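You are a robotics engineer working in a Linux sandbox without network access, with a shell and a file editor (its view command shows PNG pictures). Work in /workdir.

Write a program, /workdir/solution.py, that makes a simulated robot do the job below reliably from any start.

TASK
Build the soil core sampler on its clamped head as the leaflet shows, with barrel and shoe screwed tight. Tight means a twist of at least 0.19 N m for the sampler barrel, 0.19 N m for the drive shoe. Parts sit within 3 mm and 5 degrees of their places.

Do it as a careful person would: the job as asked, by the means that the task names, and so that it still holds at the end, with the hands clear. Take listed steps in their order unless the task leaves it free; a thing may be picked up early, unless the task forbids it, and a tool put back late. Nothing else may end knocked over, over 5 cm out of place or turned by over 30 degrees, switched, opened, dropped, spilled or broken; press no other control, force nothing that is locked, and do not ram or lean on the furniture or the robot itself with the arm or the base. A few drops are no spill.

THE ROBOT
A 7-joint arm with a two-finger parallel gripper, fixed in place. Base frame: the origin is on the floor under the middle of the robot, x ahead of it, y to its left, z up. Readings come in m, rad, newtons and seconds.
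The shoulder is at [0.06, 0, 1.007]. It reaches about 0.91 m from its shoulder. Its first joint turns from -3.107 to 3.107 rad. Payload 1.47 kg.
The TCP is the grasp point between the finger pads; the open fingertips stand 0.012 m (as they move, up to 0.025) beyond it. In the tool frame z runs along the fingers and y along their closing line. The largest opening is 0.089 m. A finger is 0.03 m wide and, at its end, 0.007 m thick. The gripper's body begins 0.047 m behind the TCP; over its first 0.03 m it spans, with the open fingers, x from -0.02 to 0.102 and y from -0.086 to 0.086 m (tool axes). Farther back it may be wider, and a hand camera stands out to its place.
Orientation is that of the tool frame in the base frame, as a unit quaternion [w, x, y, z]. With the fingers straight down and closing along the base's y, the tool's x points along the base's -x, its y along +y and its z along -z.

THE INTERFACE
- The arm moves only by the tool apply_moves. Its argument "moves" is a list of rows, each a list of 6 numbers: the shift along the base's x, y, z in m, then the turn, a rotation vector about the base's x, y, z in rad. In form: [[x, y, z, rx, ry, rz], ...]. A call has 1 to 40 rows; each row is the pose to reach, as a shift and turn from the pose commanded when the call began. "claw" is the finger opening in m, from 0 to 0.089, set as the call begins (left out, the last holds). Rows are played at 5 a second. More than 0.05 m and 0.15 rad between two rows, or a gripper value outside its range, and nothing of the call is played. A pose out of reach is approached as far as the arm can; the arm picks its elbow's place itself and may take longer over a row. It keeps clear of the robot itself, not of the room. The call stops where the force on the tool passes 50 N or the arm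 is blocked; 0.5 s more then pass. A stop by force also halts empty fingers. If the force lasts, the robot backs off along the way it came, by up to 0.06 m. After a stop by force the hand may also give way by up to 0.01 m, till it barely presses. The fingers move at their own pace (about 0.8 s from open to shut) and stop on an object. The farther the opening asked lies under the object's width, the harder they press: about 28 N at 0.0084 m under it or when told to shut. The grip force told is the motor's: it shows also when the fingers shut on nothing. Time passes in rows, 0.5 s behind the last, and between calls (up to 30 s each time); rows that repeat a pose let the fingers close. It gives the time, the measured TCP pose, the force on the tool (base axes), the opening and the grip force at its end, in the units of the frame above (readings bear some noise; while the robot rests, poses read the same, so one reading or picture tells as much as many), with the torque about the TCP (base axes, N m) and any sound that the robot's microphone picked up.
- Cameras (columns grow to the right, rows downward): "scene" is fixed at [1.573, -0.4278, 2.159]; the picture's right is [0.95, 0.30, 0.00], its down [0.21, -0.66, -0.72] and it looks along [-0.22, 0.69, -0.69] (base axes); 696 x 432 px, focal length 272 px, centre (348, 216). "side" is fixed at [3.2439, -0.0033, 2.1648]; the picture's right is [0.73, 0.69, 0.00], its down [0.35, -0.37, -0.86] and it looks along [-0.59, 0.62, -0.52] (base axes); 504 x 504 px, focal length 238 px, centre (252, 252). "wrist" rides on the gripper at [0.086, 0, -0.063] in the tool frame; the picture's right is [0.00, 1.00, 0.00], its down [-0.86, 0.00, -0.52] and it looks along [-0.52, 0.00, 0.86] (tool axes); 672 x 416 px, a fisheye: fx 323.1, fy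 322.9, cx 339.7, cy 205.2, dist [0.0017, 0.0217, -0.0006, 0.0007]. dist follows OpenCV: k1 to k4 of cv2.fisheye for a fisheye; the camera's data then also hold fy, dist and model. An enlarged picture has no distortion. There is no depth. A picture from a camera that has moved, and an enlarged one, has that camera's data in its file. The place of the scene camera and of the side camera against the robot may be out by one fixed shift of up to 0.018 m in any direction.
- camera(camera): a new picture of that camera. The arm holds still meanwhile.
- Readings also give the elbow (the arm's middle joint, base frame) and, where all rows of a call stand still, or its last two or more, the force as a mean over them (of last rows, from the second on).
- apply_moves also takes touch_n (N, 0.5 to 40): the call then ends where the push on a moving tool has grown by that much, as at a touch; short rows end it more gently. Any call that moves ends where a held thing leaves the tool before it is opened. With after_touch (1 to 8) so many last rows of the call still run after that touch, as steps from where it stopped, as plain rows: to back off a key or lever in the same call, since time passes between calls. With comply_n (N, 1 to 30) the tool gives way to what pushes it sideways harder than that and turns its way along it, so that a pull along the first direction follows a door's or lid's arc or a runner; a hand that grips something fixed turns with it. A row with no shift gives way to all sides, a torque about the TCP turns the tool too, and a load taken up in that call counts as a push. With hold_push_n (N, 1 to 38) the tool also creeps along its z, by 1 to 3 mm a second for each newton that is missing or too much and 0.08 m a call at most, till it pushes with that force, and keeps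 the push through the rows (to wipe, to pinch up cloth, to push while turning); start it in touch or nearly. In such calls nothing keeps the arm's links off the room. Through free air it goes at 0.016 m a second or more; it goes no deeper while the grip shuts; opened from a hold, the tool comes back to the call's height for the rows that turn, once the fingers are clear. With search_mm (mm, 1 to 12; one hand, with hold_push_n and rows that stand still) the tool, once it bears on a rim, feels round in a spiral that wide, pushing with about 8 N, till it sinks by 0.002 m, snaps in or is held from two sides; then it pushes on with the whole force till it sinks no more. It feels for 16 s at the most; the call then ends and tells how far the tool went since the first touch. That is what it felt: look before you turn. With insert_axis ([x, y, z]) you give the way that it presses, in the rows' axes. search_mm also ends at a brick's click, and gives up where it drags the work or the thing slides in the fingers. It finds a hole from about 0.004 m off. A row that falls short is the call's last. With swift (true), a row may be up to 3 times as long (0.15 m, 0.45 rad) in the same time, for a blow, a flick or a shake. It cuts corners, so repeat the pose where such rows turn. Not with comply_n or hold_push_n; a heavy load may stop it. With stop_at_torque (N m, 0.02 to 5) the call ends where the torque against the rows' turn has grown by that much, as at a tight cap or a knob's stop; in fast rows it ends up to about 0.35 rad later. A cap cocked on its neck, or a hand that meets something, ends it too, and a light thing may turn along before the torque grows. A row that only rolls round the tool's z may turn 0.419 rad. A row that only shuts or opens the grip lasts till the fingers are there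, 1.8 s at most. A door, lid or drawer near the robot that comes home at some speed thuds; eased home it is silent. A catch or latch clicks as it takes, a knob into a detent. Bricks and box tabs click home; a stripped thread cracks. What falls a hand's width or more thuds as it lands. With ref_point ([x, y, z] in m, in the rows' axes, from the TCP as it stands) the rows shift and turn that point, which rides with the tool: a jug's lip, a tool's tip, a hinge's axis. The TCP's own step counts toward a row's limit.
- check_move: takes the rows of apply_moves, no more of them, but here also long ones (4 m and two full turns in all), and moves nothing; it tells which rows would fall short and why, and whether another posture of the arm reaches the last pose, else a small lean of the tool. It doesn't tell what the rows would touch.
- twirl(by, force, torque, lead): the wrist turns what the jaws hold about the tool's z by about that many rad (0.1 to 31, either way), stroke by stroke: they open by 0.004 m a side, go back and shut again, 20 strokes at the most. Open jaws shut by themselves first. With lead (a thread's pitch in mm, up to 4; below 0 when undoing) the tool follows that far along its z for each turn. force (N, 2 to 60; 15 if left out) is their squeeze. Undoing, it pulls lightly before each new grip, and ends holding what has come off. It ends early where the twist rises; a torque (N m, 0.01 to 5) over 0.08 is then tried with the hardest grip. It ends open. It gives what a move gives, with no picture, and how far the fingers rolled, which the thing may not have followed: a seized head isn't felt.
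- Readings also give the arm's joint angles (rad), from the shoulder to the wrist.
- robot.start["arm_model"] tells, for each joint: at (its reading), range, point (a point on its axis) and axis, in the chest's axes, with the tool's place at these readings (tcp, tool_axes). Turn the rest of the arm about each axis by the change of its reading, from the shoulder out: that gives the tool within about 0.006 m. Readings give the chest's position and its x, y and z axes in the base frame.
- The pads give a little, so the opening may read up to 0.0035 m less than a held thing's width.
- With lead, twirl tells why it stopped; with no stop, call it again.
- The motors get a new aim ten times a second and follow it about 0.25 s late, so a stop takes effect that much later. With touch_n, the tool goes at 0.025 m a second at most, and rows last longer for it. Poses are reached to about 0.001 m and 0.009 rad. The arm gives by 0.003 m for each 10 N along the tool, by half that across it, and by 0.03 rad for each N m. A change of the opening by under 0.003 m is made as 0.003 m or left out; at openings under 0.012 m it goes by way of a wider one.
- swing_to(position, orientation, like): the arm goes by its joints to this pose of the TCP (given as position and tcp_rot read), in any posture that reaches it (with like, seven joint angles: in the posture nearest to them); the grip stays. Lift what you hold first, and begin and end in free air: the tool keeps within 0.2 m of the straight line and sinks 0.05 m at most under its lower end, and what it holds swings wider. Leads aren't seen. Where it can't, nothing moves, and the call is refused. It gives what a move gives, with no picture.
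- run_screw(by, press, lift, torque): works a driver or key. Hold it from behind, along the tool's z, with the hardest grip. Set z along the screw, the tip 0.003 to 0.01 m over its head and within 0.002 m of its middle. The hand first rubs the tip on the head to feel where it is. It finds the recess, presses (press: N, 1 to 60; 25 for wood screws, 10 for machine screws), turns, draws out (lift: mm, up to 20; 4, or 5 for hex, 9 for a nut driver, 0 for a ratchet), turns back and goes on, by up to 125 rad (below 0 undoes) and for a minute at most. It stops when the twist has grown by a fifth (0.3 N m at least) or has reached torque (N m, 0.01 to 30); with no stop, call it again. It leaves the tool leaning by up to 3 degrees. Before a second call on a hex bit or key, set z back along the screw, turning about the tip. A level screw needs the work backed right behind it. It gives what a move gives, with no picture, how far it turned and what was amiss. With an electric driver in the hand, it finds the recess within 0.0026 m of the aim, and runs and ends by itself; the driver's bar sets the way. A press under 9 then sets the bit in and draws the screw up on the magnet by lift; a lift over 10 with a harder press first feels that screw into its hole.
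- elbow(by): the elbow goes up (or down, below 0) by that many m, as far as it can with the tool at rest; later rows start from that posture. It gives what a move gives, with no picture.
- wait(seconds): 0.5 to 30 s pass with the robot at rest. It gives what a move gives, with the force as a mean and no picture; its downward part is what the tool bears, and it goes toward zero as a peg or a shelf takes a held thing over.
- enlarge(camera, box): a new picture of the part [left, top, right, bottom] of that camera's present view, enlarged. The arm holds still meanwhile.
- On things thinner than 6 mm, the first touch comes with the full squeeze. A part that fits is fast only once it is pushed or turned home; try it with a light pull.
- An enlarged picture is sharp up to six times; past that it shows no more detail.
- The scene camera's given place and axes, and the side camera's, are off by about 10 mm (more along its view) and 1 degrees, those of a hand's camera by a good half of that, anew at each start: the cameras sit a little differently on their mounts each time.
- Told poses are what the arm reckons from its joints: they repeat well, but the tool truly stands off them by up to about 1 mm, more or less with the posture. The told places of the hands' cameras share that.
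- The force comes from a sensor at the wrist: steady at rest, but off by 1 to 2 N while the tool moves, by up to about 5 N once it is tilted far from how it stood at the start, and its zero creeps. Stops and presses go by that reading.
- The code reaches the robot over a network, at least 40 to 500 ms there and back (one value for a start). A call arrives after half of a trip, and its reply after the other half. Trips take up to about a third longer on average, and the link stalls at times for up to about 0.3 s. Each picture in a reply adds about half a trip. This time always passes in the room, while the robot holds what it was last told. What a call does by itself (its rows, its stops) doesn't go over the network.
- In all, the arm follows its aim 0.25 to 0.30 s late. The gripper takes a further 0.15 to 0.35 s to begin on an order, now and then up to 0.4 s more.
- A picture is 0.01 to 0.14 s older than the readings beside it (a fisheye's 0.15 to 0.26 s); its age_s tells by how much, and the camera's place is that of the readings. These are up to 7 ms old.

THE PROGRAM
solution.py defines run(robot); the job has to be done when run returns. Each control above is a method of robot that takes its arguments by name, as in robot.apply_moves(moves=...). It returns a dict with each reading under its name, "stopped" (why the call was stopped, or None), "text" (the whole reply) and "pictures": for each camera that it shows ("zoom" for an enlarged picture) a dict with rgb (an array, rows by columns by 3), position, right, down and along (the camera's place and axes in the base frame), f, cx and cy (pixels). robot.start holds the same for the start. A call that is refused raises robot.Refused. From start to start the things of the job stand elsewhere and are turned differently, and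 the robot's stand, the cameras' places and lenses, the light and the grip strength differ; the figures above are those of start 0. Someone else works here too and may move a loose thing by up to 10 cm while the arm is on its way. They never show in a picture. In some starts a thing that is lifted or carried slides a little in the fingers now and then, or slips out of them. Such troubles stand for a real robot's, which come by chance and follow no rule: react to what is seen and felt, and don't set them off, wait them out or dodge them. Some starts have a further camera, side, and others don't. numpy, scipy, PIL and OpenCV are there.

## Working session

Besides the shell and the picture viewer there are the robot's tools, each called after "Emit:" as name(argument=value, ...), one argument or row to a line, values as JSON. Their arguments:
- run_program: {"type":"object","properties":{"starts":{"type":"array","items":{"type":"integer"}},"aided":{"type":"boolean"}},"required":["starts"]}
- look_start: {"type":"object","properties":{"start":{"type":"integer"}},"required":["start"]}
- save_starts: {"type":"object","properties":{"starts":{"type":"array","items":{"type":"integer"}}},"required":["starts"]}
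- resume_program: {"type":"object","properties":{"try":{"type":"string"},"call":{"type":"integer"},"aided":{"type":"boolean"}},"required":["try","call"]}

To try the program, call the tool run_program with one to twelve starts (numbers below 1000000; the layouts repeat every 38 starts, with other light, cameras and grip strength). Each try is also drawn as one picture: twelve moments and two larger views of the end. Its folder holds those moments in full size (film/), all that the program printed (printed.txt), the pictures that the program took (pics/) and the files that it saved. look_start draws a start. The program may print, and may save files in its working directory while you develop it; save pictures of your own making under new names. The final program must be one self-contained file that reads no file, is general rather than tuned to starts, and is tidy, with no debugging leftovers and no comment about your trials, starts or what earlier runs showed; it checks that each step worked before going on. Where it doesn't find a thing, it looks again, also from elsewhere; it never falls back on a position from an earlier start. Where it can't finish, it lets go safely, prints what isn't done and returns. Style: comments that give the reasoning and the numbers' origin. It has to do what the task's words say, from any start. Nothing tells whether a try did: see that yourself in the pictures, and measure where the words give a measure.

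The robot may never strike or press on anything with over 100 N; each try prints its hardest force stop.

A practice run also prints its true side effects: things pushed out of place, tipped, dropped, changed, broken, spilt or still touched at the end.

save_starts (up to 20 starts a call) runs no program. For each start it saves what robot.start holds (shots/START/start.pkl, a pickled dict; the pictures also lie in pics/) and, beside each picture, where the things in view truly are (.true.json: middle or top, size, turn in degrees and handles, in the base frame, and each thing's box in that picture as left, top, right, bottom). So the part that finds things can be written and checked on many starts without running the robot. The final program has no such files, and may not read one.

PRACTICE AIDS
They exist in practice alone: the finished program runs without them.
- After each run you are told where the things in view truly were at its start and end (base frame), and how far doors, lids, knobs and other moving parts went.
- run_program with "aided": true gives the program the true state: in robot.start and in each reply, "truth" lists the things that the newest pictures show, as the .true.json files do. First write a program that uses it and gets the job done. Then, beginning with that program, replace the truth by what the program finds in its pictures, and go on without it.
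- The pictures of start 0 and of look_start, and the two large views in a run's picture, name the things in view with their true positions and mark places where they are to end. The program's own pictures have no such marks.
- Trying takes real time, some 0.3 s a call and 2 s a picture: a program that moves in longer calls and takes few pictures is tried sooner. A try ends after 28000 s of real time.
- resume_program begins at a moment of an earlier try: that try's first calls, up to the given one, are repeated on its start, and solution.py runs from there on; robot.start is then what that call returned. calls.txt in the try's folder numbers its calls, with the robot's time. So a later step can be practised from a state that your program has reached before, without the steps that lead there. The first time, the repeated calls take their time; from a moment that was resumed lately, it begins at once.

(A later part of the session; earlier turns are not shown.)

```bash
cd /workdir && cat src/e_hand.py src/f_arm.py src/g_scene.py
```

```text
def fingertip(opening):
    """How far the fingertips stand beyond the TCP. Each finger swings on a 55 mm link."""
    return np.sqrt(0.055 ** 2 - (opening / 2 - 0.009) ** 2) - 0.0293


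def hand_boxes(opening):
    """The hand in the tool frame, as pairs of opposite corners. The first six are the fingers."""
    y, z = opening / 2 / MM, fingertip(opening) / MM
    finger = np.array([[(-15, y, z - 14), (15, y + 7, z)],
                       [(-15, y, z - 45), (15, y + 14, z - 14)],
                       [(-15, y, -47), (15, y + 28, z - 45)]])
    body = [[(-12, -y - 42, -90), (12, y + 42, -47)],  # knuckles
            [(-20, -50, -77), (20, 50, -47)],  # palm
            [(-38, -50, -150), (38, 50, -77)],  # motor housing
            [(-55, -18, -120), (-38, 18, -75)],  # connector
            [(38, -15, -100), (108, 15, -50)]]  # camera and its bracket
    return np.concatenate([finger, finger * [1, -1, 1], body]) * MM


@functools.lru_cache
def hand_points(opening, shut=None):
    """Points all over the hand, with the margin each is to keep for the model's error.

    With shut, the fingertips are there a second time, at that opening.
    """
    boxes = [(box, i < 6) for i, box in enumerate(hand_boxes(opening))]
    if shut is not None:
        boxes += [(box, True) for box in hand_boxes(shut)[[0, 3]]]
    points, margins = [], []
    for (low, high), is_finger in boxes:
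        counts = np.ceil(np.abs(high - low) / (0.01 if is_finger else 0.022) - 1e-6).astype(int) + 1
        box = grid(*map(np.linspace, low, high, counts))
        points.append(box[((box == low) | (box == high)).any(1)])
        margins.append(np.full(len(points[-1]), 0.0 if is_finger else 3 * MM))
    return np.concatenate(points), np.concatenate(margins)


def tool_axes(yaw, pitch=0.0):
    """Fingers down with the camera looking toward the yaw, then swung that way by the pitch."""
    return turn(yaw * UP) @ turn([0.0, -pitch, 0.0]) @ np.diag([-1.0, 1.0, -1.0])


class Chain:
    """The arm's kinematics, for many postures at a time."""

    EASY = np.array([0.0, 0.0, 0.0, 1.8, 0.0, 1.2, 0.0])  # elbow up, wrist in mid-range
    LINK_RADIUS = 0.055

    def __init__(self, start):
        model, chest = start["arm_model"], np.array(start["chest axes"])
        self.zero = np.array(model["at"])
        self.low, self.high = np.array(model["range"]).T + [[0.08], [-0.08]]
        self.points = start["chest position"] + np.array(model["point"]) @ chest
        self.axes = np.array([unit(axis) for axis in np.array(model["axis"]) @ chest])
        self.p = start["chest position"] + np.array(model["tcp"]) @ chest
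        self.R = Rotation.from_matrix((np.array(model["tool_axes"]) @ chest).T).as_matrix()
        self.shoulder = self.points[0]

    def forward(self, q):
        """The tool's place and axes, and a point and the axis of each joint."""
        R, shift = np.tile(np.eye(3), (len(q), 1, 1)), np.zeros((len(q), 3))
        points, axes = np.zeros((2, len(q), 7, 3))
        for j in range(7):
            points[:, j], axes[:, j] = R @ self.points[j] + shift, R @ self.axes[j]
            R = turn(axes[:, j] * (q[:, j:j + 1] - self.zero[j])) @ R
            shift = points[:, j] - R @ self.points[j]
        return R @ self.p + shift, R @ self.R, points, axes

    def links(self, q):
        """Points along the forearm and the wrist."""
        p, R, joints, _ = self.forward(q)
        corners = [joints[:, 3], joints[:, 5], p - 0.25 * R[..., 2], p - 0.17 * R[..., 2]]
        return np.concatenate([np.linspace(a, b, n, axis=1) for a, b, n in zip(corners, corners[1:], (7, 3, 3))], 1)

    def solve(self, p, R, near=None):
        """Postures for the poses, and which of them are reached.

        They lie close to the postures in near. Without those the spare freedom
        goes to keep the elbow up, where it is clear of everything.
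        """
        if near is None:
            q = np.tile(self.EASY, (len(p), 1))
            q[:, 0] = azimuth_of((p - 0.2 * R[..., 2] - self.shoulder).T)
            # The last joint starts where it has least left to turn.
            _, held, _, axes = self.forward(q)
            q[:, 6] = (rotvec_of(R @ held.transpose(0, 2, 1)) * axes[:, 6]).sum(1)
            pull = np.array([0.0, 0.0, 0.3, 0.0, 0.03, 0.0, 0.0])
        else:
            q, pull = near.copy(), np.zeros(7)
        for i in range(40):
            at, held, points, axes = self.forward(q)
            # A radian counts as 0.3 m, the length of the hand.
            miss = np.c_[p - at, 0.3 * rotvec_of(R @ held.transpose(0, 2, 1))]
            slope = np.concatenate([np.cross(axes, at[:, None] - points), 0.3 * axes], 2)
            step = -q * pull * (i < 30)
            if near is not None and np.abs(miss).max() < 0.01 * MM or near is not None and i > 12:
                break
            miss -= np.einsum("nj,njk->nk", step, slope)
            weights = np.linalg.solve(slope.transpose(0, 2, 1) @ slope + 1e-4 * np.eye(6), miss[..., None])
            step += (slope @ weights)[..., 0]
            q += step * 0.4 / np.maximum(np.abs(step).max(1, keepdims=True), 0.4)
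            q[:, :6] = np.clip(q[:, :6], self.low[:6], self.high[:6])
        q[:, 6] = (q[:, 6] + np.pi) % (2 * np.pi) - np.pi
        return q, (np.linalg.norm(miss, axis=1) < 0.5 * MM) & (np.abs(q[:, 6]) < self.high[6])


class Setback(Exception):
    """A step didn't work out. The job takes a fresh look and tries again."""


class Arm:
    """The robot's controls, with moves given as poses in the base frame."""

    # The hand camera's nominal place and axes (right, down, along) in the tool frame.
    EYE = np.array([86.2, 0.0, -62.7]) * MM
    EYE_TILT = -0.5433
    EYE_AXES = turn([0.0, EYE_TILT, 0.0]) @ turn(UP * np.pi / 2)

    def __init__(self, robot):
        self.robot = robot
        self.chain = Chain(robot.start)
        self.lens = robot.start["pictures"]["wrist"]
        self.mount = np.zeros(6)  # the hand camera's error on its mount
        self.offset = np.zeros(3)  # from the TCP as read to the TCP as the camera's place has it
        self.read(robot.start)

    def read(self, reply):
        self.p = reply["position"] + self.offset
        self.R = Rotation.from_quat(np.roll(reply["tcp_rot"], -1)).as_matrix()
        self.q = np.array(reply["joint angles"])
        self.width = reply["width"]
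        self.force, self.torque = np.array(reply["contact_force"]), np.array(reply["ft_torque"])
        self.stopped = reply["stopped"]
        return reply

    def call(self, control, **arguments):
        try:
            return getattr(self.robot, control)(**arguments)
        except self.robot.Refused as why:
            raise Setback(f"{control} was refused: {why}") from why

    def rows(self, rows, **options):
        return self.read(self.call("apply_moves", moves=np.array(rows, float).tolist(), **options))

    def shift(self, shift, rotvec=(0.0, 0.0, 0.0), step=0.02, **options):
        """Move straight by the shift and turn, at one step or 0.1 rad a row."""
        count = np.ceil(max(np.linalg.norm(shift) / step, np.linalg.norm(rotvec) / 0.1))
        shares = np.linspace(0, 1, int(np.clip(count, 1, 40)) + 1)[1:, None]
        return self.rows(shares * np.r_[shift, rotvec], **options)

    def go(self, p, R, **options):
        return self.shift(p - self.p, rotvec_of(R @ self.R.T), **options)

    def settle(self, target, point=np.zeros(3), within=0.6 * MM):
        """Bring a point that rides with the tool to the target.

        Moves end up to a millimetre off, and the joints stick and jump in short
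        ones. So each try takes out only part of the miss, and a near miss is kept.
        """
        for _ in range(6):
            miss = target - self.p - self.R @ point
            if np.linalg.norm(miss * [1, 1, 0.5]) < within:
                return
            self.shift(0.7 * miss)

    def claw(self, opening):
        return self.rows(np.zeros((2, 6)), claw=float(opening))

    def swing(self, q):
        """Go to this posture by the joints."""
        p, R, _, _ = self.chain.forward(q[None])
        quaternion = np.roll(Rotation.from_matrix(R[0]).as_quat(), 1)
        return self.read(self.call("swing_to", position=p[0].tolist(), orientation=quaternion.tolist(),
                                   like=q.tolist()))

    def glide(self, postures):
        """Take the tool through the postures' poses at an even 0.06 m or 0.4 rad a second."""
        q = filled(np.vstack([self.q, postures]), 0.005)
        p, R, _, _ = self.chain.forward(q)
        steps = np.maximum(np.linalg.norm(np.diff(p, axis=0), axis=1) / 0.012,
                           np.linalg.norm(rotvec_of(R[1:] @ R[:-1].transpose(0, 2, 1)), axis=1) / 0.08)
        rows = np.r_[np.flatnonzero(np.diff(np.cumsum(steps).astype(int))) + 1, len(q) - 1]
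        for part in np.array_split(rows, len(rows) // 20 + 1):
            self.rows(np.c_[p[part] + self.offset - self.p, rotvec_of(R[part] @ self.R.T)])
            # In rows the arm picks its elbow's place itself, so it may have to be put back.
            if not self.stopped and np.abs(self.q - q[part[-1]]).max() > 0.25:
                self.swing(q[part[-1]])
            if self.stopped:
                return

    def picture(self, box):
        view = View(self.call("enlarge", camera="wrist", box=box)["pictures"]["zoom"], self.mount)
        # The two accounts of the hand's place differ by a millimetre or so, changing
        # with the posture. Things are measured by the camera, so its account counts.
        self.R = view.told_axes @ self.EYE_AXES.T
        change = view.told_eye - self.R @ self.EYE - self.p
        self.p, self.offset = self.p + change, self.offset + change
        for low, high in hand_boxes(self.width)[:6]:
            view.hide(self.p + grid(*zip(low, high)) @ self.R.T)
        return view

    def wide_view(self):
        """The largest square that the hand camera has."""
        height, width = self.lens["rgb"].shape[:2]
        view = self.picture([(width - height) // 2, 0, (width + height) // 2, height])
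        view.hidden[int(0.83 * len(view.hidden)):] = 1  # the hand's white body may show there
        return view

    def close_view(self, point, radius):
        """An enlarged picture of the ball round the point."""
        size = np.array(self.lens["rgb"].shape[1::-1])
        sight = self.EYE_AXES.T @ (self.R.T @ (point - self.p) - self.EYE) - self.mount[:3]
        aside = np.linalg.norm(sight[:2]) + 1e-9
        # In a fisheye the distance from the centre goes with the angle.
        middle = [self.lens["cx"], self.lens["cy"]] + self.lens["f"] * np.arctan2(aside, sight[2]) * sight[:2] / aside
        half = int(np.clip(self.lens["f"] * radius / np.linalg.norm(sight), 45, size[1] // 2))
        middle = np.clip(np.round(middle), half, size - half).astype(int)
        return self.picture(np.r_[middle - half, middle + half].tolist())


class Block:
    """A box, given by its middle, its axes (columns) and half its size."""

    def __init__(self, middle, axes, half):
        self.middle, self.axes, self.half = middle, axes, np.array(half)

    def gap(self, points):
        beyond = np.maximum(np.abs((points - self.middle) @ self.axes) - self.half, 0.0)
        return np.sqrt(np.einsum("...i,...i", beyond, beyond))

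    def corners(self, margin=0.0):
        return self.middle + grid(*zip(-self.half - margin, self.half + margin)) @ self.axes.T


class Turned:
    """A turned shape at a pose."""

    def __init__(self, shape, pose):
        self.shape, self.pose = shape, pose

    def gap(self, points):
        cells, beyond = self.shape.cells(self.pose, points)
        return np.hypot(self.shape.distance[cells], beyond)

    def corners(self, margin=0.0):
        """Rings of points round its outside."""
        hull = cv2.convexHull(np.float32(self.shape.corners))[:, 0]
        r, z = (hull + margin * np.sign(hull))[hull[:, 0] > 0.45 * self.shape.radius].T[..., None, None]
        u, v = across(self.pose.axis)
        t = np.arange(16)[:, None] * np.pi / 8
        return (self.pose.at(z) + r * (np.cos(t) * u + np.sin(t) * v)).reshape(-1, 3)


class Patch:
    """Things of unknown form, taken as solid up to a top over their cells of the table."""

    def __init__(self, cells, mask, top):
        self.origin, self.cell, self.top = cells[0, 0, :2], cells[1, 0, 0] - cells[0, 0, 0], top
        self.distance = self.cell * np.minimum(cv2.distanceTransform(np.uint8(~mask), cv2.DIST_L2, 5), 1e3)

    def gap(self, points):
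        index = np.clip(np.round((points[..., :2] - self.origin) / self.cell), 0, len(self.distance) - 1).astype(int)
        return np.hypot(self.distance[index[..., 0], index[..., 1]], np.maximum(points[..., 2] - self.top, 0.0))


def clamp_solids(head, yaw):
    """The plate, the block and the bolts under the head."""
    foot, axes = np.r_[head.middle[:2], TABLE], turn(yaw * UP)
    bolts = [Block(foot + axes @ (BOLT * [x, y, 0.5]), axes, [5 * MM, 5 * MM, BOLT[2] / 2]) for x, y in grid([-1, 1], [-1, 1])]
    return [Block(foot + UP * size[2] / 2, axes, size * [1, 1, 0.5]) for size in (PLATE, BLOCK)] + bolts


def sort_colours(view):
    """Masks of a wide view by colour.

    Tones are logarithms of red and blue to green and of the brightness, less
    those of the green table, so that the light's colour and strength drop out.
    """
    logs = np.log(cv2.GaussianBlur(view.rgb, (0, 0), 1.0) + 4)
    tones = logs[..., [0, 2, 1]] - logs[..., 1:2] * [1, 1, 0]
    greenish = opened((tones[..., :2] < -0.03).all(-1) & (tones[..., 2] > 3.6), 5)
    if greenish.mean() < 0.02:
        raise Setback("the table isn't in view")
    red, blue, light = (tones - np.median(tones[greenish], 0)).transpose(2, 0, 1)
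    green = opened((np.abs(red) < 0.07) & (np.abs(blue) < 0.08) & (light > -0.8), 3)
    white = (red > 0.07) & (red < 0.3) & (blue > -0.02) & (blue < 0.25) & (light > -0.5)
    # Leaflets are brighter than the table, have drawings within their bounds, and are far wider than any part.
    bright = opened(white & (light > -0.1) & (view.hidden == 0), 5)
    _, labels, stats, _ = cv2.connectedComponentsWithStats(np.uint8(bright))
    paper = hull_of((labels > 0) & (stats[labels, cv2.CC_STAT_AREA] > 4000)) & ~green
    paper &= grown(opened(paper, 61), 14)
    # Parts that stand at the table's edge reach out over it in the picture.
    top = grown(hull_of(opened(green, 9)), 20) & ~paper & (view.hidden == 0)
    masks = {"red": (red > 0.55) & (blue > -0.28), "orange": (red > 0.55) & (blue <= -0.28),
             "blue": (red < 0.1) & (blue > 0.2), "white": opened(white, 3),
             "dark": (light < -0.45) & (red < 0.3) & (blue < 0.2)}
    return {"green": green, "paper": paper, **{name: mask & top for name, mask in masks.items()}}


def clamp_yaw(sights, head):
    """The plate's direction: blue just inside its rim, the table's green just outside."""
    yaws = np.radians(np.arange(180.0))
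    square = np.concatenate([grid([-1, 1], span(1, 0.1), [0]), grid(span(1, 0.1), [-1, 1], [0])])
    scores = np.zeros(len(yaws))
    for view, masks in sights:
        for colour, margin in (("blue", -2 * MM), ("green", 2 * MM)):
            rims = (square * (PLATE + margin)) @ turn(yaws[:, None] * UP).transpose(0, 2, 1)
            pixels = view.project(np.r_[head.middle[:2], TABLE + PLATE[2]] + rims)
            scores += view.sample(np.float32(masks[colour]), pixels).sum(1)
    return yaws[sum(np.roll(scores, i) for i in range(-2, 3)).argmax()]


def leaflet_slabs(edge):
    """The leaflets, from points along their front edges.

    They are 0.265 m high and lean back by 27 degrees, of which 24 are relied on.
    """
    slabs, lean, length, thickness = [], np.radians(24), 0.30, 0.30
    normals = np.array([level(a) for a in np.radians(np.arange(0, 180, 0.5))])
    while len(edge) > 50:
        bins = np.round(edge @ normals.T / (4 * MM)).astype(int)
        votes = np.array([np.bincount(b - bins.min(), minlength=np.ptp(bins) + 1) for b in bins.T])
        i, j = np.unravel_index(votes.argmax(), votes.shape)
        on_line = np.abs(bins[:, i] - bins.min() - j) <= 2
        back = normals[i] * np.sign(j + bins.min())  # away from the robot
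        along = np.cross(UP, back)
        # Of stretches more than 6 cm apart, the one with most points is the edge.
        places = np.sort(edge[on_line] @ along)
        places = max(np.split(places, np.flatnonzero(np.diff(places) > 0.06) + 1), key=len)
        if np.ptp(places) < 0.1:
            break
        on_line &= (edge @ along >= places[0] - MM) & (edge @ along <= places[-1] + MM)
        foot = back * np.median(edge[on_line] @ back) + along * (places[0] + places[-1]) / 2 + TABLE * UP
        axes = turn(along * lean) @ np.column_stack([back, along, UP])
        slabs.append(Block(foot + axes @ [thickness / 2, 0, length / 2], axes,
                           [thickness / 2, np.ptp(places) / 2 + 0.01, length / 2]))
        edge = edge[~on_line]
    return slabs


class Scene:
    """The table and whatever stands on it besides the known solids, from wide views.

    A cell of the table is free if any view shows green there. Of the others,
    the white ones belong to a leaflet, and the rest to things as high as the
    gearbox (0.075 m) at most.
    """

    def __init__(self, sights, centre, known):
        steps = span(0.5, 2.5 * MM)
        cells = (np.r_[centre[:2], TABLE] + grid(steps, steps, [0.0])).reshape(len(steps), len(steps), 3)
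        seen, free, white, border = np.zeros((4,) + cells.shape[:2], int)
        for view, masks in sights:
            for solid in known:
                view.hide(solid.corners(4 * MM))
            shown = view.shows(cells)
            green, paper = (shown & (view.sample(np.uint8(masks[c]), view.project(cells)) > 0) for c in ("green", "paper"))
            seen, free, white = seen + shown, free + green, white + paper
            border += grown(green, 2) & grown(paper, 2)
        table = hull_of(opened(free > 0, 5))
        # Only an edge that touches the table is at the same place from every side.
        slabs = leaflet_slabs(cells[border > 1] * [1, 1, 0])
        taken = (seen > 0) & (free == 0)
        for slab in slabs:
            local = (cells - slab.middle) @ slab.axes + [slab.half[0], 0, 0]
            taken &= (local[..., 0] < -6 * MM) | (np.abs(local[..., 1]) > slab.half[1])
        self.solids = slabs + [Patch(cells, opened(taken & (white > 0), 5), TABLE + 0.27),
                               Patch(cells, opened(taken & table, 5), TABLE + 0.08),
                               Block(np.r_[centre[:2], TABLE - 1.0], np.eye(3), [2.0, 2.0, 1.0])]
        # Where a part could be put down: in full view and well in from the table's edge.
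        self.spots = cells[::8, ::8][((free > 0) & ~grown(~table, 28))[::8, ::8]]
```

```bash
cd /workdir && cat src/h_find.py src/i_plan.py
```

```text
def blobs(mask, size, count):
    """The middles of the spots of this size (px) where the mask is denser than round them."""
    mask = np.float32(mask)
    density = cv2.GaussianBlur(cv2.blur(mask, (size, size)) - cv2.blur(mask, (3 * size, 3 * size)), (0, 0), size / 6)
    middles = []
    while len(middles) < count and density.max() > 0.08:
        middles.append(cv2.minMaxLoc(density)[3])
        cv2.circle(density, middles[-1], size, 0, -1)
    return middles


def resting(shape, point, axis):
    """The pose with this axis in which the shape rests on the table under the point."""
    axis = unit(axis)
    height = (shape.corners @ [np.linalg.norm(axis[:2]), -axis[2]]).max()
    return Pose([point[0], point[1], TABLE + height], axis)


def level_shifts(reach, step):
    return grid(span(reach, step), span(reach, step), [0.0])


def guess_head(view, masks):
    """Likely poses of the head in a wide view, the best first. It is the white thing on blue."""
    height, guesses = TABLE + BLOCK[2] + HEAD.half, []
    for pixel in blobs(masks["white"] & (cv2.blur(np.float32(masks["blue"]), (71, 71)) > 0.2), 35, 4):
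        guesses += view.search(HEAD, [Pose(view.onto(pixel, height))], level_shifts(0.02, 1.5 * MM), 1.5 * MM)[:1]
    return [pose for pose, _ in sorted(guesses, key=lambda guess: -guess[1])]


def guess_part(part, view, masks, slopes):
    """Likely poses of a part on the table in a wide view, the best first."""
    mask, guesses = masks[part.colour] & (view.hidden == 0), []
    size = int(part.width / view.pixel_size(view.onto(view.centre, TABLE)))
    for pixel in blobs(mask, size, 8):
        for slope in slopes:
            yaws = np.arange(24) * np.pi / 12 if np.cos(slope) > 0.1 else [0.0]
            axes = [np.cos(slope) * level(yaw) + np.sin(slope) * UP for yaw in yaws]
            point = view.onto(pixel, resting(part.shape, UP, axes[0]).middle[2])
            poses = [resting(part.shape, point, axis) for axis in axes]
            pose, score = view.search(part.shape, poses, level_shifts(0.6 * part.width + 4 * MM, 2 * MM), 2 * MM)[0]
            # The part's colour is to fill the guess and to end with it.
            body, halo = (view.silhouette(Turned(part.shape, pose).corners(m)) > 0 for m in (0.0, 8 * MM))
            if view.shows(Turned(part.shape, pose).corners()).mean() > 0.6:
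                guesses.append((pose, score + 0.5 * (mask[body].mean() - mask[halo & ~body].mean())))
    best = []
    for pose, score in sorted(guesses, key=lambda guess: -guess[1]):
        if score > 0.6 and not any(np.linalg.norm(pose.middle - other.middle) < 8 * MM
                                   and abs(pose.axis @ other.axis) > 0.97 for other in best):
            best.append(pose)
    return best


def fit_on_table(shape, view, pose, reach):
    """Refine the pose of something that rests on the table, known to within reach."""
    pose = resting(shape, pose.middle, pose.axis)
    poses, turns = [pose], 0.015 * np.eye(3)[:2]
    if abs(pose.axis[2]) < 0.9:
        poses = [pose.moved(0.0, UP * yaw) for yaw in span(25 * reach, 0.04)]
        turns = [0.05 * UP, 0.02 * across(pose.axis)[0]]
    # Soft edges make a part look smaller or larger by half a percent, as if it were farther or nearer.
    shifts = [*(2 * MM * np.eye(3)[:2]), 0.005 * (pose.middle - view.eye)]
    return view.locate(shape, poses, level_shifts(reach, 0.8 * MM), 0.8 * MM, ways(shifts, turns))


def fit_either_way(part, view, pose, reach):
    """As fit_on_table, for a guess that may have the ends mixed up. The liner's ends are alike."""
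    flipped = Pose(pose.middle, pose.axis * ([-1, -1, 1] if abs(pose.axis[2]) < 0.9 else -1))
    fits = [fit_on_table(part.shape, view, guess, reach) for guess in ([pose] if part is LINER else [pose, flipped])]
    return max(fits, key=lambda fit: fit[1] + 0.03 * fit[0].axis[2])


def is_still_there(part, view, masks, pose):
    """Whether a wide view shows the part at this pose."""
    corners = Turned(part.shape, pose).corners()
    if view.shows(corners).mean() < 0.8 or masks[part.colour][view.silhouette(corners) > 0].mean() < 0.15:
        return False
    return view.search(part.shape, [pose], level_shifts(1.5 * MM, 0.5 * MM), MM)[0][1] > 0.55


def sight_head(view, guess, reach):
    """The view with the pixel of the centre of the head's rim, or None if the head isn't in it."""
    pose, _ = view.search(HEAD, [guess], level_shifts(reach, MM), MM)[0]
    # How far away it is, is no better known than where.
    sight = unit(pose.middle - view.eye)
    poses = [pose.moved(depth * sight) for depth in span(reach, 2 * MM)]
    pose, _ = view.locate(HEAD, poses, level_shifts(2 * MM, 0.7 * MM), 0.7 * MM, ways(np.eye(3) * 3 * MM))
    pose, support = view.fit(HEAD, pose, ways(np.eye(3) * 3 * MM))
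    return (view, view.project(pose.at(RIM))) if support > SURE else None


def solve_mount(sightings, head, mount):
    """The camera's mount error and the head's pose that agree best with all views of the head.

    A sighting is a view and the pixel in it of the centre of the head's rim.
    """
    def misses(x):
        point, result = Pose(np.r_[x[6:], head.middle[2]]).at(RIM), []
        for view, pixel in sightings:
            view.set_mount(x[:6])
            # The arm knows its place to about 0.4 mm, the mount is off by some 5 mm and 0.6 degrees.
            result.append((view.project(point) - pixel) * view.pixel_size(point) / (0.4 * MM))
        return np.concatenate(result + [x[:3] / (5 * MM), x[3:6] / 0.01])

    x = least_squares(misses, np.r_[mount, head.middle[:2]], loss="soft_l1", f_scale=2.0, x_scale=MM).x
    return x[:6], Pose(np.r_[x[6:], head.middle[2]])


HOVER = 0.06  # how far back along the fingers the hand looks before it goes in


class Stance:
    """A pose of the tool, the posture for it, and how awkward it is."""

    def __init__(self, cost, p, R, q):
        self.cost, self.p, self.R, self.q = cost, p, R, q


def holds(part):
    """The ways to have the part in the hand, as (cost, its pose in the tool frame), the best first."""
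    result, (points, margins) = [], hand_points(part.opening)
    # The catcher is so low that slanting fingers get at it with their corners only.
    asides = span(13 * MM if part is CATCHER else 6.5 * MM, 6.5 * MM)
    for rank, (height, depth) in enumerate(part.grips):
        for slant, aside in grid(np.radians(np.arange(-180, 180, 10)), asides):
            axis = -np.array([np.sin(slant), 0.0, np.cos(slant)])
            gripped = np.array([aside, 0.0, fingertip(part.width) - depth])
            held = Pose(gripped + (part.shape.half - height) * axis, axis)
            if (Turned(part.shape, held).gap(points) - margins).min() > 2 * MM:
                # Fingers along the axis centre a part best. The barrel has to be turned up in any case.
                skew = 0.0 if part is BARREL else 1.5 * abs(slant)
                result.append((skew + 0.7 * rank + 100 * abs(aside), held))
    return sorted(result, key=lambda hold: hold[0])


class Planner:
    """Finds poses and ways in which the hand and the arm keep clear of the solids."""

    def __init__(self, chain, solids):
        self.chain, self.solids = chain, solids
        self.base = Block(chain.shoulder - 0.1 * UP, np.eye(3), [0.07, 0.07, 0.17])

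    def gaps(self, p, R, points, margins):
        """For each pose, the least distance of the points from each solid."""
        gaps = np.ones((len(p), len(self.solids) + 1))
        world = p[:, None] + points @ R.transpose(0, 2, 1)
        for i, solid in enumerate(self.solids + [self.base]):
            if solid.gap(p).min() < 0.2:  # no point of the hand is farther than that from the TCP
                gaps[:, i] = (solid.gap(world) - margins).min(1)
        return gaps

    def link_gap(self, q):
        points = self.chain.links(q)
        return np.min([solid.gap(points).min(1) for solid in self.solids], 0) - self.chain.LINK_RADIUS

    def stances(self, p, R, hand, rise=0.0, room=MM):
        """Those of the poses that can be taken, from behind or from as high as rise, the best first."""
        if not len(p):
            return []
        q, good = self.chain.solve(p, R)
        # A stretched or folded elbow and a bent-back wrist leave no room to adjust.
        cost = (3 * np.maximum(1.2 - q[:, 3], 0) ** 2 + 5 * np.maximum(q[:, 3] - 2.6, 0) ** 2
                + 3 * np.maximum(q[:, 5] - 1.9, 0) ** 2 + 2 * np.maximum(np.abs(q[:, 6]) - 2.6, 0)
                + 0.05 * q[:, 4] ** 2 + 0.03 * q[:, 6] ** 2 + 0.5 * np.arccos(np.clip(-R[:, 2, 2], -1, 1)) ** 2)
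        good &= (q[:, 3] > 0.7) & (q[:, 5] < 2.5)
        for back, up in ((0.0, 0.0), (HOVER / 2, 0.0), (HOVER, 0.0), (0.0, rise)):
            if not good.any():
                return []
            p, R, q, cost = p[good], R[good], q[good], cost[good]
            at = p - back * R[..., 2] + up * UP
            gaps = self.gaps(at, R, *hand)
            there, good = self.chain.solve(at, R, q) if back or up else (q, True)
            good = good & (gaps.min(1) > room) & (self.link_gap(there) > 0.01) & (np.abs(there - q).max(1) < 0.9)
            cost = cost + 0.7 * np.exp(-np.maximum(gaps, 0.0) / (6 * MM)).sum(1) * (up == 0.0)
        return [Stance(cost[i], p[i], R[i], q[i]) for i in np.argsort(cost) if good[i]]

    def handlings(self, part, held, pose, rise=0.03):
        """The stances that have the held part at the pose. They differ by a spin about its axis."""
        in_tool, in_base = (np.column_stack([*across(axis), axis]) for axis in (held.axis, pose.axis))
        R = in_base @ turn(np.arange(24)[:, None] * np.pi / 12 * UP) @ in_tool.T
        R = R[R[:, 2, 2] < 0.2]
        p = pose.middle - R @ held.middle
        # The camera has to see the part, so its line of sight counts as part of the hand.
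        points, margins = hand_points(part.opening, part.width)
        sight = np.linspace([0.02, 0.0, 0.008], Arm.EYE, 10)
        hand = np.vstack([points, sight]), np.r_[margins, np.zeros(len(sight))]
        above = (p[:, 2:] + R[:, 2] @ points.T).min(1) > TABLE + MM
        return self.stances(p[above], R[above], hand, rise)

    def fittings(self, part, held, head):
        """The stances that put the held part on the head, at least far enough for it to stay."""
        return self.handlings(part, held, standing(part, head, part.stays), part.entry + LOOK - part.stays)

    def settings(self, part, held, rest):
        """The stances that put the held part down. If a fingertip lands first, the part has 3 mm at most to go."""
        return self.handlings(part, held, rest.moved(4 * MM * UP))

    def direct(self, part, pose, head, fittings):
        """The best (cost, hold, stance) to pick the part up with and fit it, or None.

        fittings keeps what was worked out for each hold.
        """
        best = None
        for i, (cost, held) in enumerate(HOLDS[part]):
            if best and cost > best[0] - 1.4:  # even the best stances add about that much
                break
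            picks = self.handlings(part, held, pose) if fittings.get(i, True) else []
            if picks and i not in fittings:
                fittings[i] = self.fittings(part, held, head)
            for pick in picks[:6]:
                for fitting in fittings[i][:8]:
                    total = cost + 1.5 * pick.cost + fitting.cost + 0.05 * np.abs(pick.q - fitting.q).sum()
                    if not best or total < best[0]:
                        best = (total, held, pick)
        return best

    def rests(self, part, spots):
        """Poses on the table to put the part down in: in the open and at an easy reach."""
        room = np.min([solid.gap(spots + 0.01 * UP) for solid in self.solids if solid.gap(spots).max() > MM], 0)
        merit = np.minimum(room, 0.1) - 0.4 * np.abs(np.linalg.norm((spots - self.chain.shoulder)[:, :2], axis=1) - 0.52)
        axes = [UP] + [level(yaw) for yaw in np.arange(12) * np.pi / 6]
        for _ in range(3):
            spot = spots[np.argmax(np.where(room > part.shape.half + 0.025, merit, -np.inf))]
            merit[np.linalg.norm(spots - spot, axis=1) < 0.08] = -1.0
            yield [resting(part.shape, spot, axis) for axis in axes]

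    def two_step(self, part, pose, head, spots, fittings, in_hand=None):
        """The best (cost, hold, stance to pick, pose to put down in) that gets the part ready to be fitted, or None.

        With in_hand, the part is in that hold already.
        """
        firsts = [(0.0, in_hand, None)]
        if not in_hand:
            picks = [(cost, held, self.handlings(part, held, pose)[:1]) for cost, held in HOLDS[part]]
            firsts = sorted([(cost / 3 + pick[0].cost, held, pick[0]) for cost, held, pick in picks if pick],
                            key=lambda first: first[0])
        for rests in self.rests(part, spots):
            plans = []
            for rest in rests:
                puts = list(islice(((cost + put.cost, held, pick) for cost, held, pick in firsts
                                    for put in self.settings(part, held, rest)[:1]), 8))
                then = puts and self.direct(part, rest, head, fittings)
                # A part that is upside down may have to be turned in two goes.
                if then or puts and (in_hand or rest.axis[2] > pose.axis[2] + 0.5):
                    cost, held, pick = min(puts, key=lambda put: put[0])
                    plans.append((cost + (then[0] if then else 10.0), held, pick, rest))
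            if plans:
                return min(plans, key=lambda plan: plan[0])
        return None

    def is_clear(self, q, hand, room):
        p, R, _, _ = self.chain.forward(q)
        return (self.gaps(p, R, *hand).min(1) >= room) & (self.link_gap(q) > 0.0)

    def raised(self, start, goal, heights):
        """Postures on the straight line from one to the other, with the tool at these heights."""
        q = np.linspace(start, goal, len(heights))
        p, R, _, _ = self.chain.forward(q)
        return self.chain.solve(np.c_[np.linspace(p[0], p[-1], len(q))[:, :2], heights], R, q)[0]

    def route(self, start, goal, hand, low):
        """Postures that lead from one to the other, or None.

        The way is straight if that is clear, else over the top. A low way
        instead keeps as close to the table as the things on it allow.
        """
        ends, R, _, _ = self.chain.forward(np.array([start, goal]))
        room = min(12 * MM, 0.7 * self.gaps(ends, R, *hand).min())
        legs = max(np.linalg.norm(ends[1] - ends[0]) / 0.15, np.abs(goal - start)[:6].max() / 0.7, 1)
        count = int(np.ceil(legs * (8 if low else 1))) + 1
        courses = [np.linspace(*ends[:, 2], count)] + [np.full(count, ends[:, 2].max() + up) for up in np.arange(0.0, 0.3, 0.03)]
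        if low:
            course = np.full(count, ends[:, 2].min())
            for z in course[0] + np.arange(0.0, 0.2, 0.01):
                course[~self.is_clear(self.raised(start, goal, np.full(count, z)), hand, room)] = z + 0.01
            # It climbs a step before it has to, and comes down a step late.
            courses.insert(0, maximum_filter1d(course, 3))
        for course in courses:
            q = np.vstack([start, self.raised(start, goal, course), goal])
            if self.is_clear(filled(q, 0.03), hand, room - MM).all():
                return np.array([b for a, b in zip(q, q[1:]) if np.abs(b - a).max() > 0.005] or [goal])
        return None


def filled(q, step):
    """The postures with others between them, so that no joint turns by more than the step."""
    legs = [np.linspace(a, b, int(np.abs(b - a).max() / step) + 2)[1:] for a, b in zip(q, q[1:])]
    return np.vstack([q[0]] + legs)


def standing(part, head, foot):
    """The part upright on the head's axis, with its foot at this height."""
    return Pose([*head.middle[:2], foot + part.shape.half])


LOOK = 0.035  # a held part hangs this high over its entry while the camera looks past it
HOLDS = {part: holds(part) for part in PARTS}
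```

```bash
cd /workdir && cat src/j_bench.py src/k_job.py
```

```text
class Bench:
    """What is known of the workplace, the looks that keep it up to date, and safe ways through it."""

    def __init__(self, arm):
        self.arm = arm
        self.calibrated = False
        self.head = self.scene = None
        self.clamp = []
        self.loose = {}  # parts on the table and their poses
        self.fitted = {}  # parts on the head and their poses
        self.carried = None  # the part in the hand
        self.held = None  # its pose in the tool frame

    def bodies(self, without=None):
        """The head and the parts that are at rest."""
        poses = {**self.loose, **self.fitted}
        return [Turned(HEAD, self.head)] + [Turned(p.shape, pose) for p, pose in poses.items() if p is not without]

    def planner(self, without=None):
        return Planner(self.arm.chain, self.scene.solids + self.clamp + self.bodies(without))

    def in_hand(self):
        return self.held.out_of(self.arm.p, self.arm.R)

    def check_grip(self):
        """Fingers that lose their part close further."""
        if self.carried and abs(self.arm.width - self.carried.width) > 4 * MM:
            self.carried = None
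            raise Setback("it has left the fingers")

    def travel(self, goal):
        """Go to the posture by a way that is clear, for the carried part too.

        The parts are round, so they are carried low and slowly: one that slips
        out then stays near where it lands.
        """
        arm, planner = self.arm, self.planner()
        points, margins = hand_points(round(arm.width, 3))
        if self.carried:
            corners = Turned(self.carried.shape, self.held).corners()
            points, margins = np.vstack([points, corners]), np.r_[margins, np.zeros(len(corners))]
        for _ in range(4):
            if planner.gaps(arm.p[None], arm.R[None], points, margins).min() < 3 * MM:
                arm.shift(0.015 * UP)
        route = planner.route(arm.q, goal, (points, margins), low=bool(self.carried))
        if route is None:
            raise Setback("no way there is clear")
        for move, way in [(arm.glide, route)] if self.carried else [(arm.swing, q) for q in route]:
            move(way)
            self.check_grip()
            if arm.stopped:
                raise Setback(f"the arm was stopped: {arm.stopped}")

    def travel_to(self, p, R, near=None):
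        q, reached = self.arm.chain.solve(p[None], R[None], None if near is None else near[None])
        if not reached[0]:
            raise Setback("that is out of reach")
        self.travel(q[0])

    def station(self, azimuth, radius):
        """The posture in which the camera looks straight down from 0.41 m, above both leaflets."""
        R = tool_axes(azimuth + np.pi, Arm.EYE_TILT)
        eye = np.r_[self.arm.chain.shoulder[:2], TABLE + 0.41] + min(radius, 0.74) * level(azimuth)
        return self.arm.chain.solve((eye - R @ Arm.EYE)[None], R[None])[0][0]

    def stations(self):
        """Places to look from: three round the head, then others for what those miss."""
        out = (self.head.middle - self.arm.chain.shoulder)[:2]
        offsets = [(0.3, -0.04), (-0.3, -0.04), (0.0, 0.08), (0.55, -0.12), (0.0, -0.18), (-0.55, -0.12), (-0.5, 0.1)]
        return [self.station(azimuth_of(out) + aside, np.linalg.norm(out) + farther) for aside, farther in offsets]

    def close_view(self, shape, pose, spare=0.008):
        """An enlarged view of the shape that knows what may stand in its way."""
        view = self.arm.close_view(pose.middle, np.hypot(shape.radius, shape.half) + spare)
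        others = self.clamp[:2] + [body for body in self.bodies() if body.shape is not shape]
        if self.carried and self.carried.shape is not shape:
            others.append(Turned(self.carried.shape, self.in_hand()))
        view.covers = [other for other in others if other.gap(pose.middle) < 0.09]
        return view

    def find_head(self):
        """Look over the table from where the hand is, then to both sides, until the head shows."""
        arm = self.arm
        start = azimuth_of(arm.p - arm.chain.shoulder)
        arm.shift(UP * max(0.0, TABLE + 0.40 - arm.p[2]), step=0.03, claw=0.089)
        for radius, aside in grid([0.6, 0.45], [0.0, 0.55, -0.55, 1.1, -1.1]):
            try:
                arm.swing(self.station(start + aside, radius))
                view = arm.wide_view()
                masks = sort_colours(view)
            except Setback:
                continue
            for guess in guess_head(view, masks)[:2]:
                sighting = sight_head(arm.close_view(guess.middle, 0.04), guess, 6 * MM)
                if sighting:
                    arm.mount, self.head = solve_mount([sighting], guess, arm.mount)
                    return sighting
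        raise Setback("the clamped head is nowhere to be seen")

    def calibrate(self, sighting):
        """Find the camera's true place on the hand from views of the head.

        Turning the hand tells the camera's offset from the head's, and views from
        near and far, left and right, tell its tilt from its shift.
        """
        arm, sightings, sights = self.arm, [sighting], []
        for q in self.stations()[:3]:
            arm.swing(q)
            view = arm.wide_view()
            sights.append((view, sort_colours(view)))
        self.scene = Scene(sights, self.head.middle, [])
        yaw = azimuth_of(arm.chain.shoulder - self.head.middle)
        # (Turn of the hand, the head's place in the tool frame.) The fingertips stay above the liner's top.
        plan = [(0.0, place) for place in [(0, 0, 140), (40, 70, 95), (40, -70, 95), (-45, 0, 85)]]
        plan += [(twist, (0, 0, 85)) for twist in (0.7, 2.1, -0.7, -2.1)]
        twists = []
        for twist, place in plan:
            R = tool_axes(yaw + twist)
            try:
                self.travel_to(self.head.middle - R @ place * MM, R)
            except Setback:
                continue
            arm.rows(np.zeros((1, 6)))  # to let the hand come to rest
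            for reach in (12 * MM, 32 * MM):
                if sighting := sight_head(arm.close_view(self.head.middle, 0.028 + reach), self.head, reach):
                    sightings.append(sighting)
                    twists.append(twist)
                    arm.mount, self.head = solve_mount(sightings, self.head, arm.mount)
                    break
        if len(twists) < 5 or np.ptp(twists) < 2.0:
            raise Setback("the head shows too poorly to check the camera by")
        self.calibrated = True

    def spot(self, part, view, masks, slopes):
        """The pose of a part that shows in this wide view, checked in an enlarged one, or None."""
        for guess in guess_part(part, view, masks, slopes)[:3]:
            pose, support = fit_either_way(part, self.close_view(part.shape, guess, 0.014), guess, 0.012)
            if support > SURE:
                return pose
        return None

    def survey(self, wanted):
        """Look at the whole table afresh. Any loose part may have been moved since the last time."""
        before, self.loose, sights = self.loose, {}, []
        # The big parts first, so that a small one isn't seen into them.
        missing = [part for part in (BARREL, SHOE, LINER, PISTON, CATCHER) if part not in self.fitted]
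        stations = self.stations()
        # What isn't found lying as usual from the first three is looked for in every way and from everywhere.
        for i, q in enumerate(stations[:3] + stations[2::-1] + stations[3:]):
            if i >= 3 and wanted not in missing:
                break
            self.loose, known = {**before, **self.loose}, self.loose
            try:
                self.travel(q)
            finally:
                self.loose = known
            if i == 0:
                self.arm.claw(0.089)  # to get the fingers out of the picture's middle
            view = self.arm.wide_view()
            masks = sort_colours(view)
            sights.append((view, masks))
            for part in list(missing):
                for body in self.bodies():
                    view.hide(body.corners(MM))
                if part in before and is_still_there(part, view, masks, before[part]):
                    self.loose[part] = before[part]
                elif pose := self.spot(part, view, masks, part.slopes[:1] if i < 3 else part.slopes):
                    self.loose[part] = pose
                if part in self.loose:
                    missing.remove(part)
        if not self.clamp:
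            self.clamp = clamp_solids(self.head, clamp_yaw(sights, self.head))
        # A part that wasn't recognised is among the scene's things of unknown form.
        self.scene = Scene(sights, self.head.middle, self.clamp + self.bodies())

    def look_on_table(self, part):
        """Measure a loose part from close by."""
        guess = self.loose[part]
        pose, support = fit_either_way(part, self.close_view(part.shape, guess), guess, 4 * MM)
        if support < SURE:
            raise Setback("it isn't where it was")
        self.loose[part] = pose
        if pose.axis @ guess.axis < 0:
            raise Setback("from close by it lies the other way round")
        return pose

    def look_in_hand(self, needed=True):
        """Measure how the carried part sits in the fingers. It can slide and swivel between their pads."""
        self.check_grip()
        shape, arm = self.carried.shape, self.arm
        view = self.close_view(shape, self.in_hand(), 0.012)
        guess, (x, y, z) = self.in_hand(), arm.R.T
        free = ways([MM * x, 0.3 * MM * y, MM * z], [0.005 * x, 0.03 * y, 0.005 * z])
        pose, support = view.fit(shape, guess, free)
        if support < PLAIN:
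            poses = [guess.moved(0.0, swivel * y) for swivel in span(0.6, 0.04)]
            shifts = grid(span(0.012, MM), [0.0], span(0.016, MM)) @ arm.R.T
            found = view.locate(shape, poses, shifts, MM, free, tries=20)
            pose, support = max((pose, support), found, key=lambda fit: fit[1])
        if support > SURE:
            self.held = pose.into(arm.p, arm.R)
        elif needed:
            raise Setback("it can't be made out in the fingers")

    def look_at_stack(self):
        """Measure the axis again in the arm's present posture, which shifts it by up to a millimetre."""
        top = self.bodies()[-1] if self.fitted else self.bodies()[0]
        view = self.close_view(top.shape, top.pose, 0.004)
        pose, support = view.fit(top.shape, top.pose, ways(np.diag([1.0, 1.0, 0.1]) * MM), 1.5 * MM)
        return pose if support > SURE else top.pose

    def look_on_head(self, part):
        """Measure a part on the head's axis, anywhere from its seat to its entry. Returns its pose or None."""
        guess = standing(part, self.head, part.rest)
        view = self.close_view(part.shape, guess.moved(0.004 * UP))
        free = ways(np.diag([0.4, 0.4, 2.0]) * MM, 0.02 * np.eye(3)[:2])
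        heights = np.arange(part.seat - part.rest - MM, part.entry - part.rest + 3 * MM, 0.7 * MM)
        shifts = grid(span(0.7 * MM, 0.7 * MM), span(0.7 * MM, 0.7 * MM), heights)
        pose, support = view.locate(part.shape, [guess], shifts, 0.7 * MM, free)
        return pose if support > SURE else None


TWIST = 0.30  # N m: half as much again as the 0.19 asked for
PUSH = 10.0  # N: enough for chamfers to centre a part, and well under the 28 N of the grip
ROUNDS = 10  # fresh starts on one part before the job is given up


class Job:
    """The handling of the parts."""

    def __init__(self, robot):
        self.arm = Arm(robot)
        self.bench = Bench(self.arm)
        self.left = list(PARTS)

    def pose_for(self, held, pose):
        """The tool's pose, turned least from the present one, that has the held part at the pose."""
        axis = self.arm.R @ held.axis
        R = turn(unit(np.cross(axis, pose.axis) + 1e-12) * angle_between(axis, pose.axis)) @ self.arm.R
        return pose.middle - R @ held.middle, R

    def reach_for(self, stance):
        """Go to hover behind the stance, then look before moving in."""
        self.bench.travel_to(stance.p - HOVER * stance.R[:, 2], stance.R, stance.q)

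    def move_in(self, p, R):
        """Slide the open fingers round a part, stopping if they touch anything."""
        arm = self.arm
        arm.go(p - 0.8 * HOVER * R[:, 2], R)
        arm.go(p, R, step=5 * MM, touch_n=4.0)
        if arm.stopped:
            raise Setback("the fingers met something")

    def back_out(self):
        self.arm.shift(-HOVER * self.arm.R[:, 2], step=0.012)

    def pick(self, part, held, stance):
        arm, bench = self.arm, self.bench
        arm.claw(part.opening)
        self.reach_for(stance)
        self.move_in(*self.pose_for(held, bench.look_on_table(part)))
        arm.settle(bench.look_on_table(part).middle, held.middle)
        arm.claw(part.width - 0.01)
        # The pads centre the part between them and set it square.
        held = bench.loose.pop(part).into(arm.p, arm.R)
        bench.carried, bench.held = part, Pose(held.middle * [1, 0, 1], held.axis * [1, 0, 1])
        bench.check_grip()
        arm.shift(0.018 * UP, step=0.006)
        bench.look_in_hand()

    def carry(self, stances, rise):
        """Bring the part to hang over the first of the stances that the arm gets to."""
        arm, trouble = self.arm, Setback("there is no room to set it down")
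        for stance in sorted(stances, key=lambda s: s.cost + 0.05 * np.abs(s.q - arm.q).sum())[:4]:
            try:
                return self.bench.travel_to(stance.p + rise * UP, stance.R, stance.q)
            except Setback as why:
                trouble = why
                if not self.bench.carried or arm.stopped:
                    break
        raise trouble

    def line_up(self, pose):
        """Bring the carried part to the pose, looking again until it has kept still in the fingers."""
        arm, bench, foot = self.arm, self.bench, -self.bench.carried.shape.half
        for _ in range(4):
            held = bench.held
            arm.go(*self.pose_for(held, pose), step=0.01)
            arm.settle(pose.at(foot), held.at(foot), 0.4 * MM)
            bench.look_in_hand()
            if np.linalg.norm(bench.held.at(foot) - held.at(foot)) < 0.5 * MM:
                return

    def let_go(self):
        """Open the fingers and draw them back. The arm first gives up its push, 0.3 mm for each newton."""
        arm, bench = self.arm, self.bench
        if arm.force[2] > 4:
            arm.shift(UP * 0.3 * MM * (arm.force[2] - 2))
        part, pose, bench.carried = bench.carried, bench.in_hand(), None
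        arm.claw(part.opening)
        self.back_out()
        return pose

    def put_down(self, pose):
        arm, bench, part = self.arm, self.bench, self.bench.carried
        self.carry(bench.planner().settings(part, bench.held, pose), 0.03)
        bench.look_in_hand(needed=False)
        arm.go(*self.pose_for(bench.held, pose.moved(0.02 * UP)), step=0.01)
        arm.shift(-0.035 * UP, step=MM, touch_n=2.5)
        bench.check_grip()
        bench.loose[part] = self.let_go()

    def put_on(self):
        """Set the carried part on the head, or on what is built on it, and push it down."""
        arm, bench, part = self.arm, self.bench, self.bench.carried
        stances = bench.planner().fittings(part, bench.held, bench.head)
        self.carry(stances, part.entry + LOOK - part.stays)
        bench.look_in_hand()
        axis = bench.look_at_stack()
        for search in (2.0, 3.0, 5.0):
            self.line_up(standing(part, axis, part.entry + 4 * MM))
            arm.shift(UP * (part.rest - MM - self.foot()), step=2 * MM, touch_n=4.0)
            if self.push_on() or self.push_on(search_mm=search):
                bench.fitted[part] = self.let_go()
                return
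        arm.shift(UP * (part.entry + LOOK - self.foot()), step=0.01)
        raise Setback("it doesn't go on")

    def foot(self):
        return self.bench.in_hand().at(-self.bench.carried.shape.half)[2]

    def push_on(self, **search):
        """Push the carried part down for as long as it gives. True if it is on far enough to stay."""
        arm, bench, part = self.arm, self.bench, self.bench.carried
        for _ in range(6):
            bench.check_grip()
            before = self.foot()
            arm.rows(np.zeros((8, 6)), hold_push_n=PUSH, insert_axis=[0.0, 0.0, -1.0], **search)
            if self.foot() > before - MM or self.foot() < part.rest + MM:
                break
        bench.look_in_hand()
        return self.foot() < part.stays + 2 * MM

    def bring(self, part):
        """Take the part to the head, or to a better place on the table if it can't be fitted from where it is."""
        bench, fittings = self.bench, {}
        planner, pose = bench.planner(part), bench.loose[part]
        direct = planner.direct(part, pose, bench.head, fittings)
        # Plain cases cost up to 3. Above 5 the fingers pass within a millimetre or two of something.
        if not direct or direct[0] > 5:
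            detour = planner.two_step(part, pose, bench.head, bench.scene.spots, fittings)
            if detour and (not direct or detour[0] + 1 < direct[0]):
                self.pick(part, *detour[1:3])
                return self.put_down(detour[3])
        if not direct:
            raise Setback("the fingers can't get at it")
        self.pick(part, *direct[1:])
        self.put_on()

    def stance_above(self, p, opening, part):
        """A stance with the fingers straight down at this place."""
        R = np.array([tool_axes(yaw) for yaw in np.arange(12) * np.pi / 6])
        stances = self.bench.planner(part).stances(np.tile(p, (12, 1)), R, hand_points(opening), room=0.0)
        if not stances:
            raise Setback("there is no room above it")
        return stances[0]

    def press_home(self, part):
        """Push on the part's top with the fingertips, which stand just inside its rim."""
        arm, pose = self.arm, self.bench.fitted[part]
        opening = max(part.width - 0.012, 0.014)
        stance = self.stance_above(pose.at(part.shape.half) + (fingertip(opening) + 4 * MM) * UP, opening, part)
        self.reach_for(stance)
        arm.go(stance.p, stance.R, step=0.012, claw=opening)
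        arm.settle(stance.p)
        arm.shift(-0.012 * UP, step=2 * MM, touch_n=4.0)
        arm.rows(np.zeros((12, 6)), hold_push_n=25.0)
        self.back_out()
        arm.claw(part.opening)

    def screw(self, part):
        """Turn the part down from above. True if it ended against the full twist."""
        arm, pose = self.arm, self.bench.fitted[part]
        height, depth = part.grips[0] if part is SHOE else (0.06, 0.012)
        p = pose.at(height - part.shape.half) + (fingertip(part.width) - depth) * UP
        stance = self.stance_above(p, part.opening + 0.01, part)
        self.reach_for(stance)
        p[:2] = self.bench.look_at_stack().middle[:2]
        self.move_in(p, stance.R)
        # The threads have a pitch of 2 mm and take three turns.
        for _ in range(6):
            arm.settle(np.r_[p[:2], arm.p[2]])
            arm.read(arm.call("twirl", by=2 * np.pi, force=15.0, torque=TWIST, lead=2.0))
            if arm.stopped:
                break
        tight = "torque" in (arm.stopped or "")
        self.back_out()
        return tight

    def drive_home(self, part):
        """Bring a part that is on the head to its seat, and see that it is there."""
        bench, tight = self.bench, not part.screwed
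        for _ in range(4):
            pose = bench.look_on_head(part)
            if pose is None:
                del bench.fitted[part]
                raise Setback("it isn't on the head")
            bench.fitted[part] = pose
            if tight and pose.at(-part.shape.half)[2] < part.seat + 1.8 * MM and angle_between(pose.axis, UP) < 0.05:
                bench.fitted[part] = standing(part, pose, part.seat)
                return
            if part.screwed:
                tight = self.screw(part)
            else:
                self.press_home(part)
        raise Setback("it doesn't reach its seat")

    def make_safe(self):
        """After a setback: put down what is still in the hand, and get the fingers clear."""
        arm, bench = self.arm, self.bench
        if bench.carried:
            with suppress(Setback):
                plan = bench.planner().two_step(bench.carried, None, bench.head, bench.scene.spots, {}, bench.held)
                if plan:
                    return self.put_down(plan[3])
        with suppress(Setback):
            if bench.carried:
                arm.shift(UP * (TABLE - arm.p[2]), step=5 * MM, touch_n=4.0)
                self.let_go()
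            else:
                self.back_out()

    def withdraw(self):
        """Take the hand well away from the work."""
        if self.bench.scene:
            with suppress(Setback):
                self.bench.travel(self.bench.stations()[0])

    def review(self, part):
        """See what the head holds. A falling part may land in its place, or knock out the one before it."""
        bench = self.bench
        self.reach_for(self.stance_above(np.r_[bench.head.middle[:2], part.entry + 0.04], part.opening, part))
        if part not in bench.loose and (pose := bench.look_on_head(part)):
            bench.fitted[part] = pose
            return
        below = next(reversed(bench.fitted), None)
        if below and not below.screwed and not bench.look_on_head(below):
            del bench.fitted[below]
            self.left.insert(0, below)
            raise Setback(f"the {below.name} has come off")
        if part not in bench.loose:
            raise Setback("it is nowhere to be seen")

    def advance(self, after_setback):
        """Take the next step: get to know the place, or fit a part."""
        bench, part = self.bench, self.left[0]
        if not bench.calibrated:
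            bench.calibrate(bench.find_head())
        if part not in bench.fitted:
            bench.survey(part)
            if after_setback or part not in bench.loose:
                self.review(part)
        if part in bench.loose:
            self.bring(part)
        if part in bench.fitted:
            self.drive_home(part)
            print(f"{self.left.pop(0).name}: in place")


def run(robot):
    job, after_setback = Job(robot), False
    rounds = dict.fromkeys(PARTS, ROUNDS)
    while job.left and rounds[job.left[0]]:
        part = job.left[0]
        rounds[part] -= 1
        try:
            job.advance(after_setback)
            after_setback = False
        except Setback as why:
            print(f"{part.name}: {why}")
            job.make_safe()
            after_setback = True
    job.withdraw()
    if job.left:
        print("Not done:", ", ".join(part.name for part in job.left))
```

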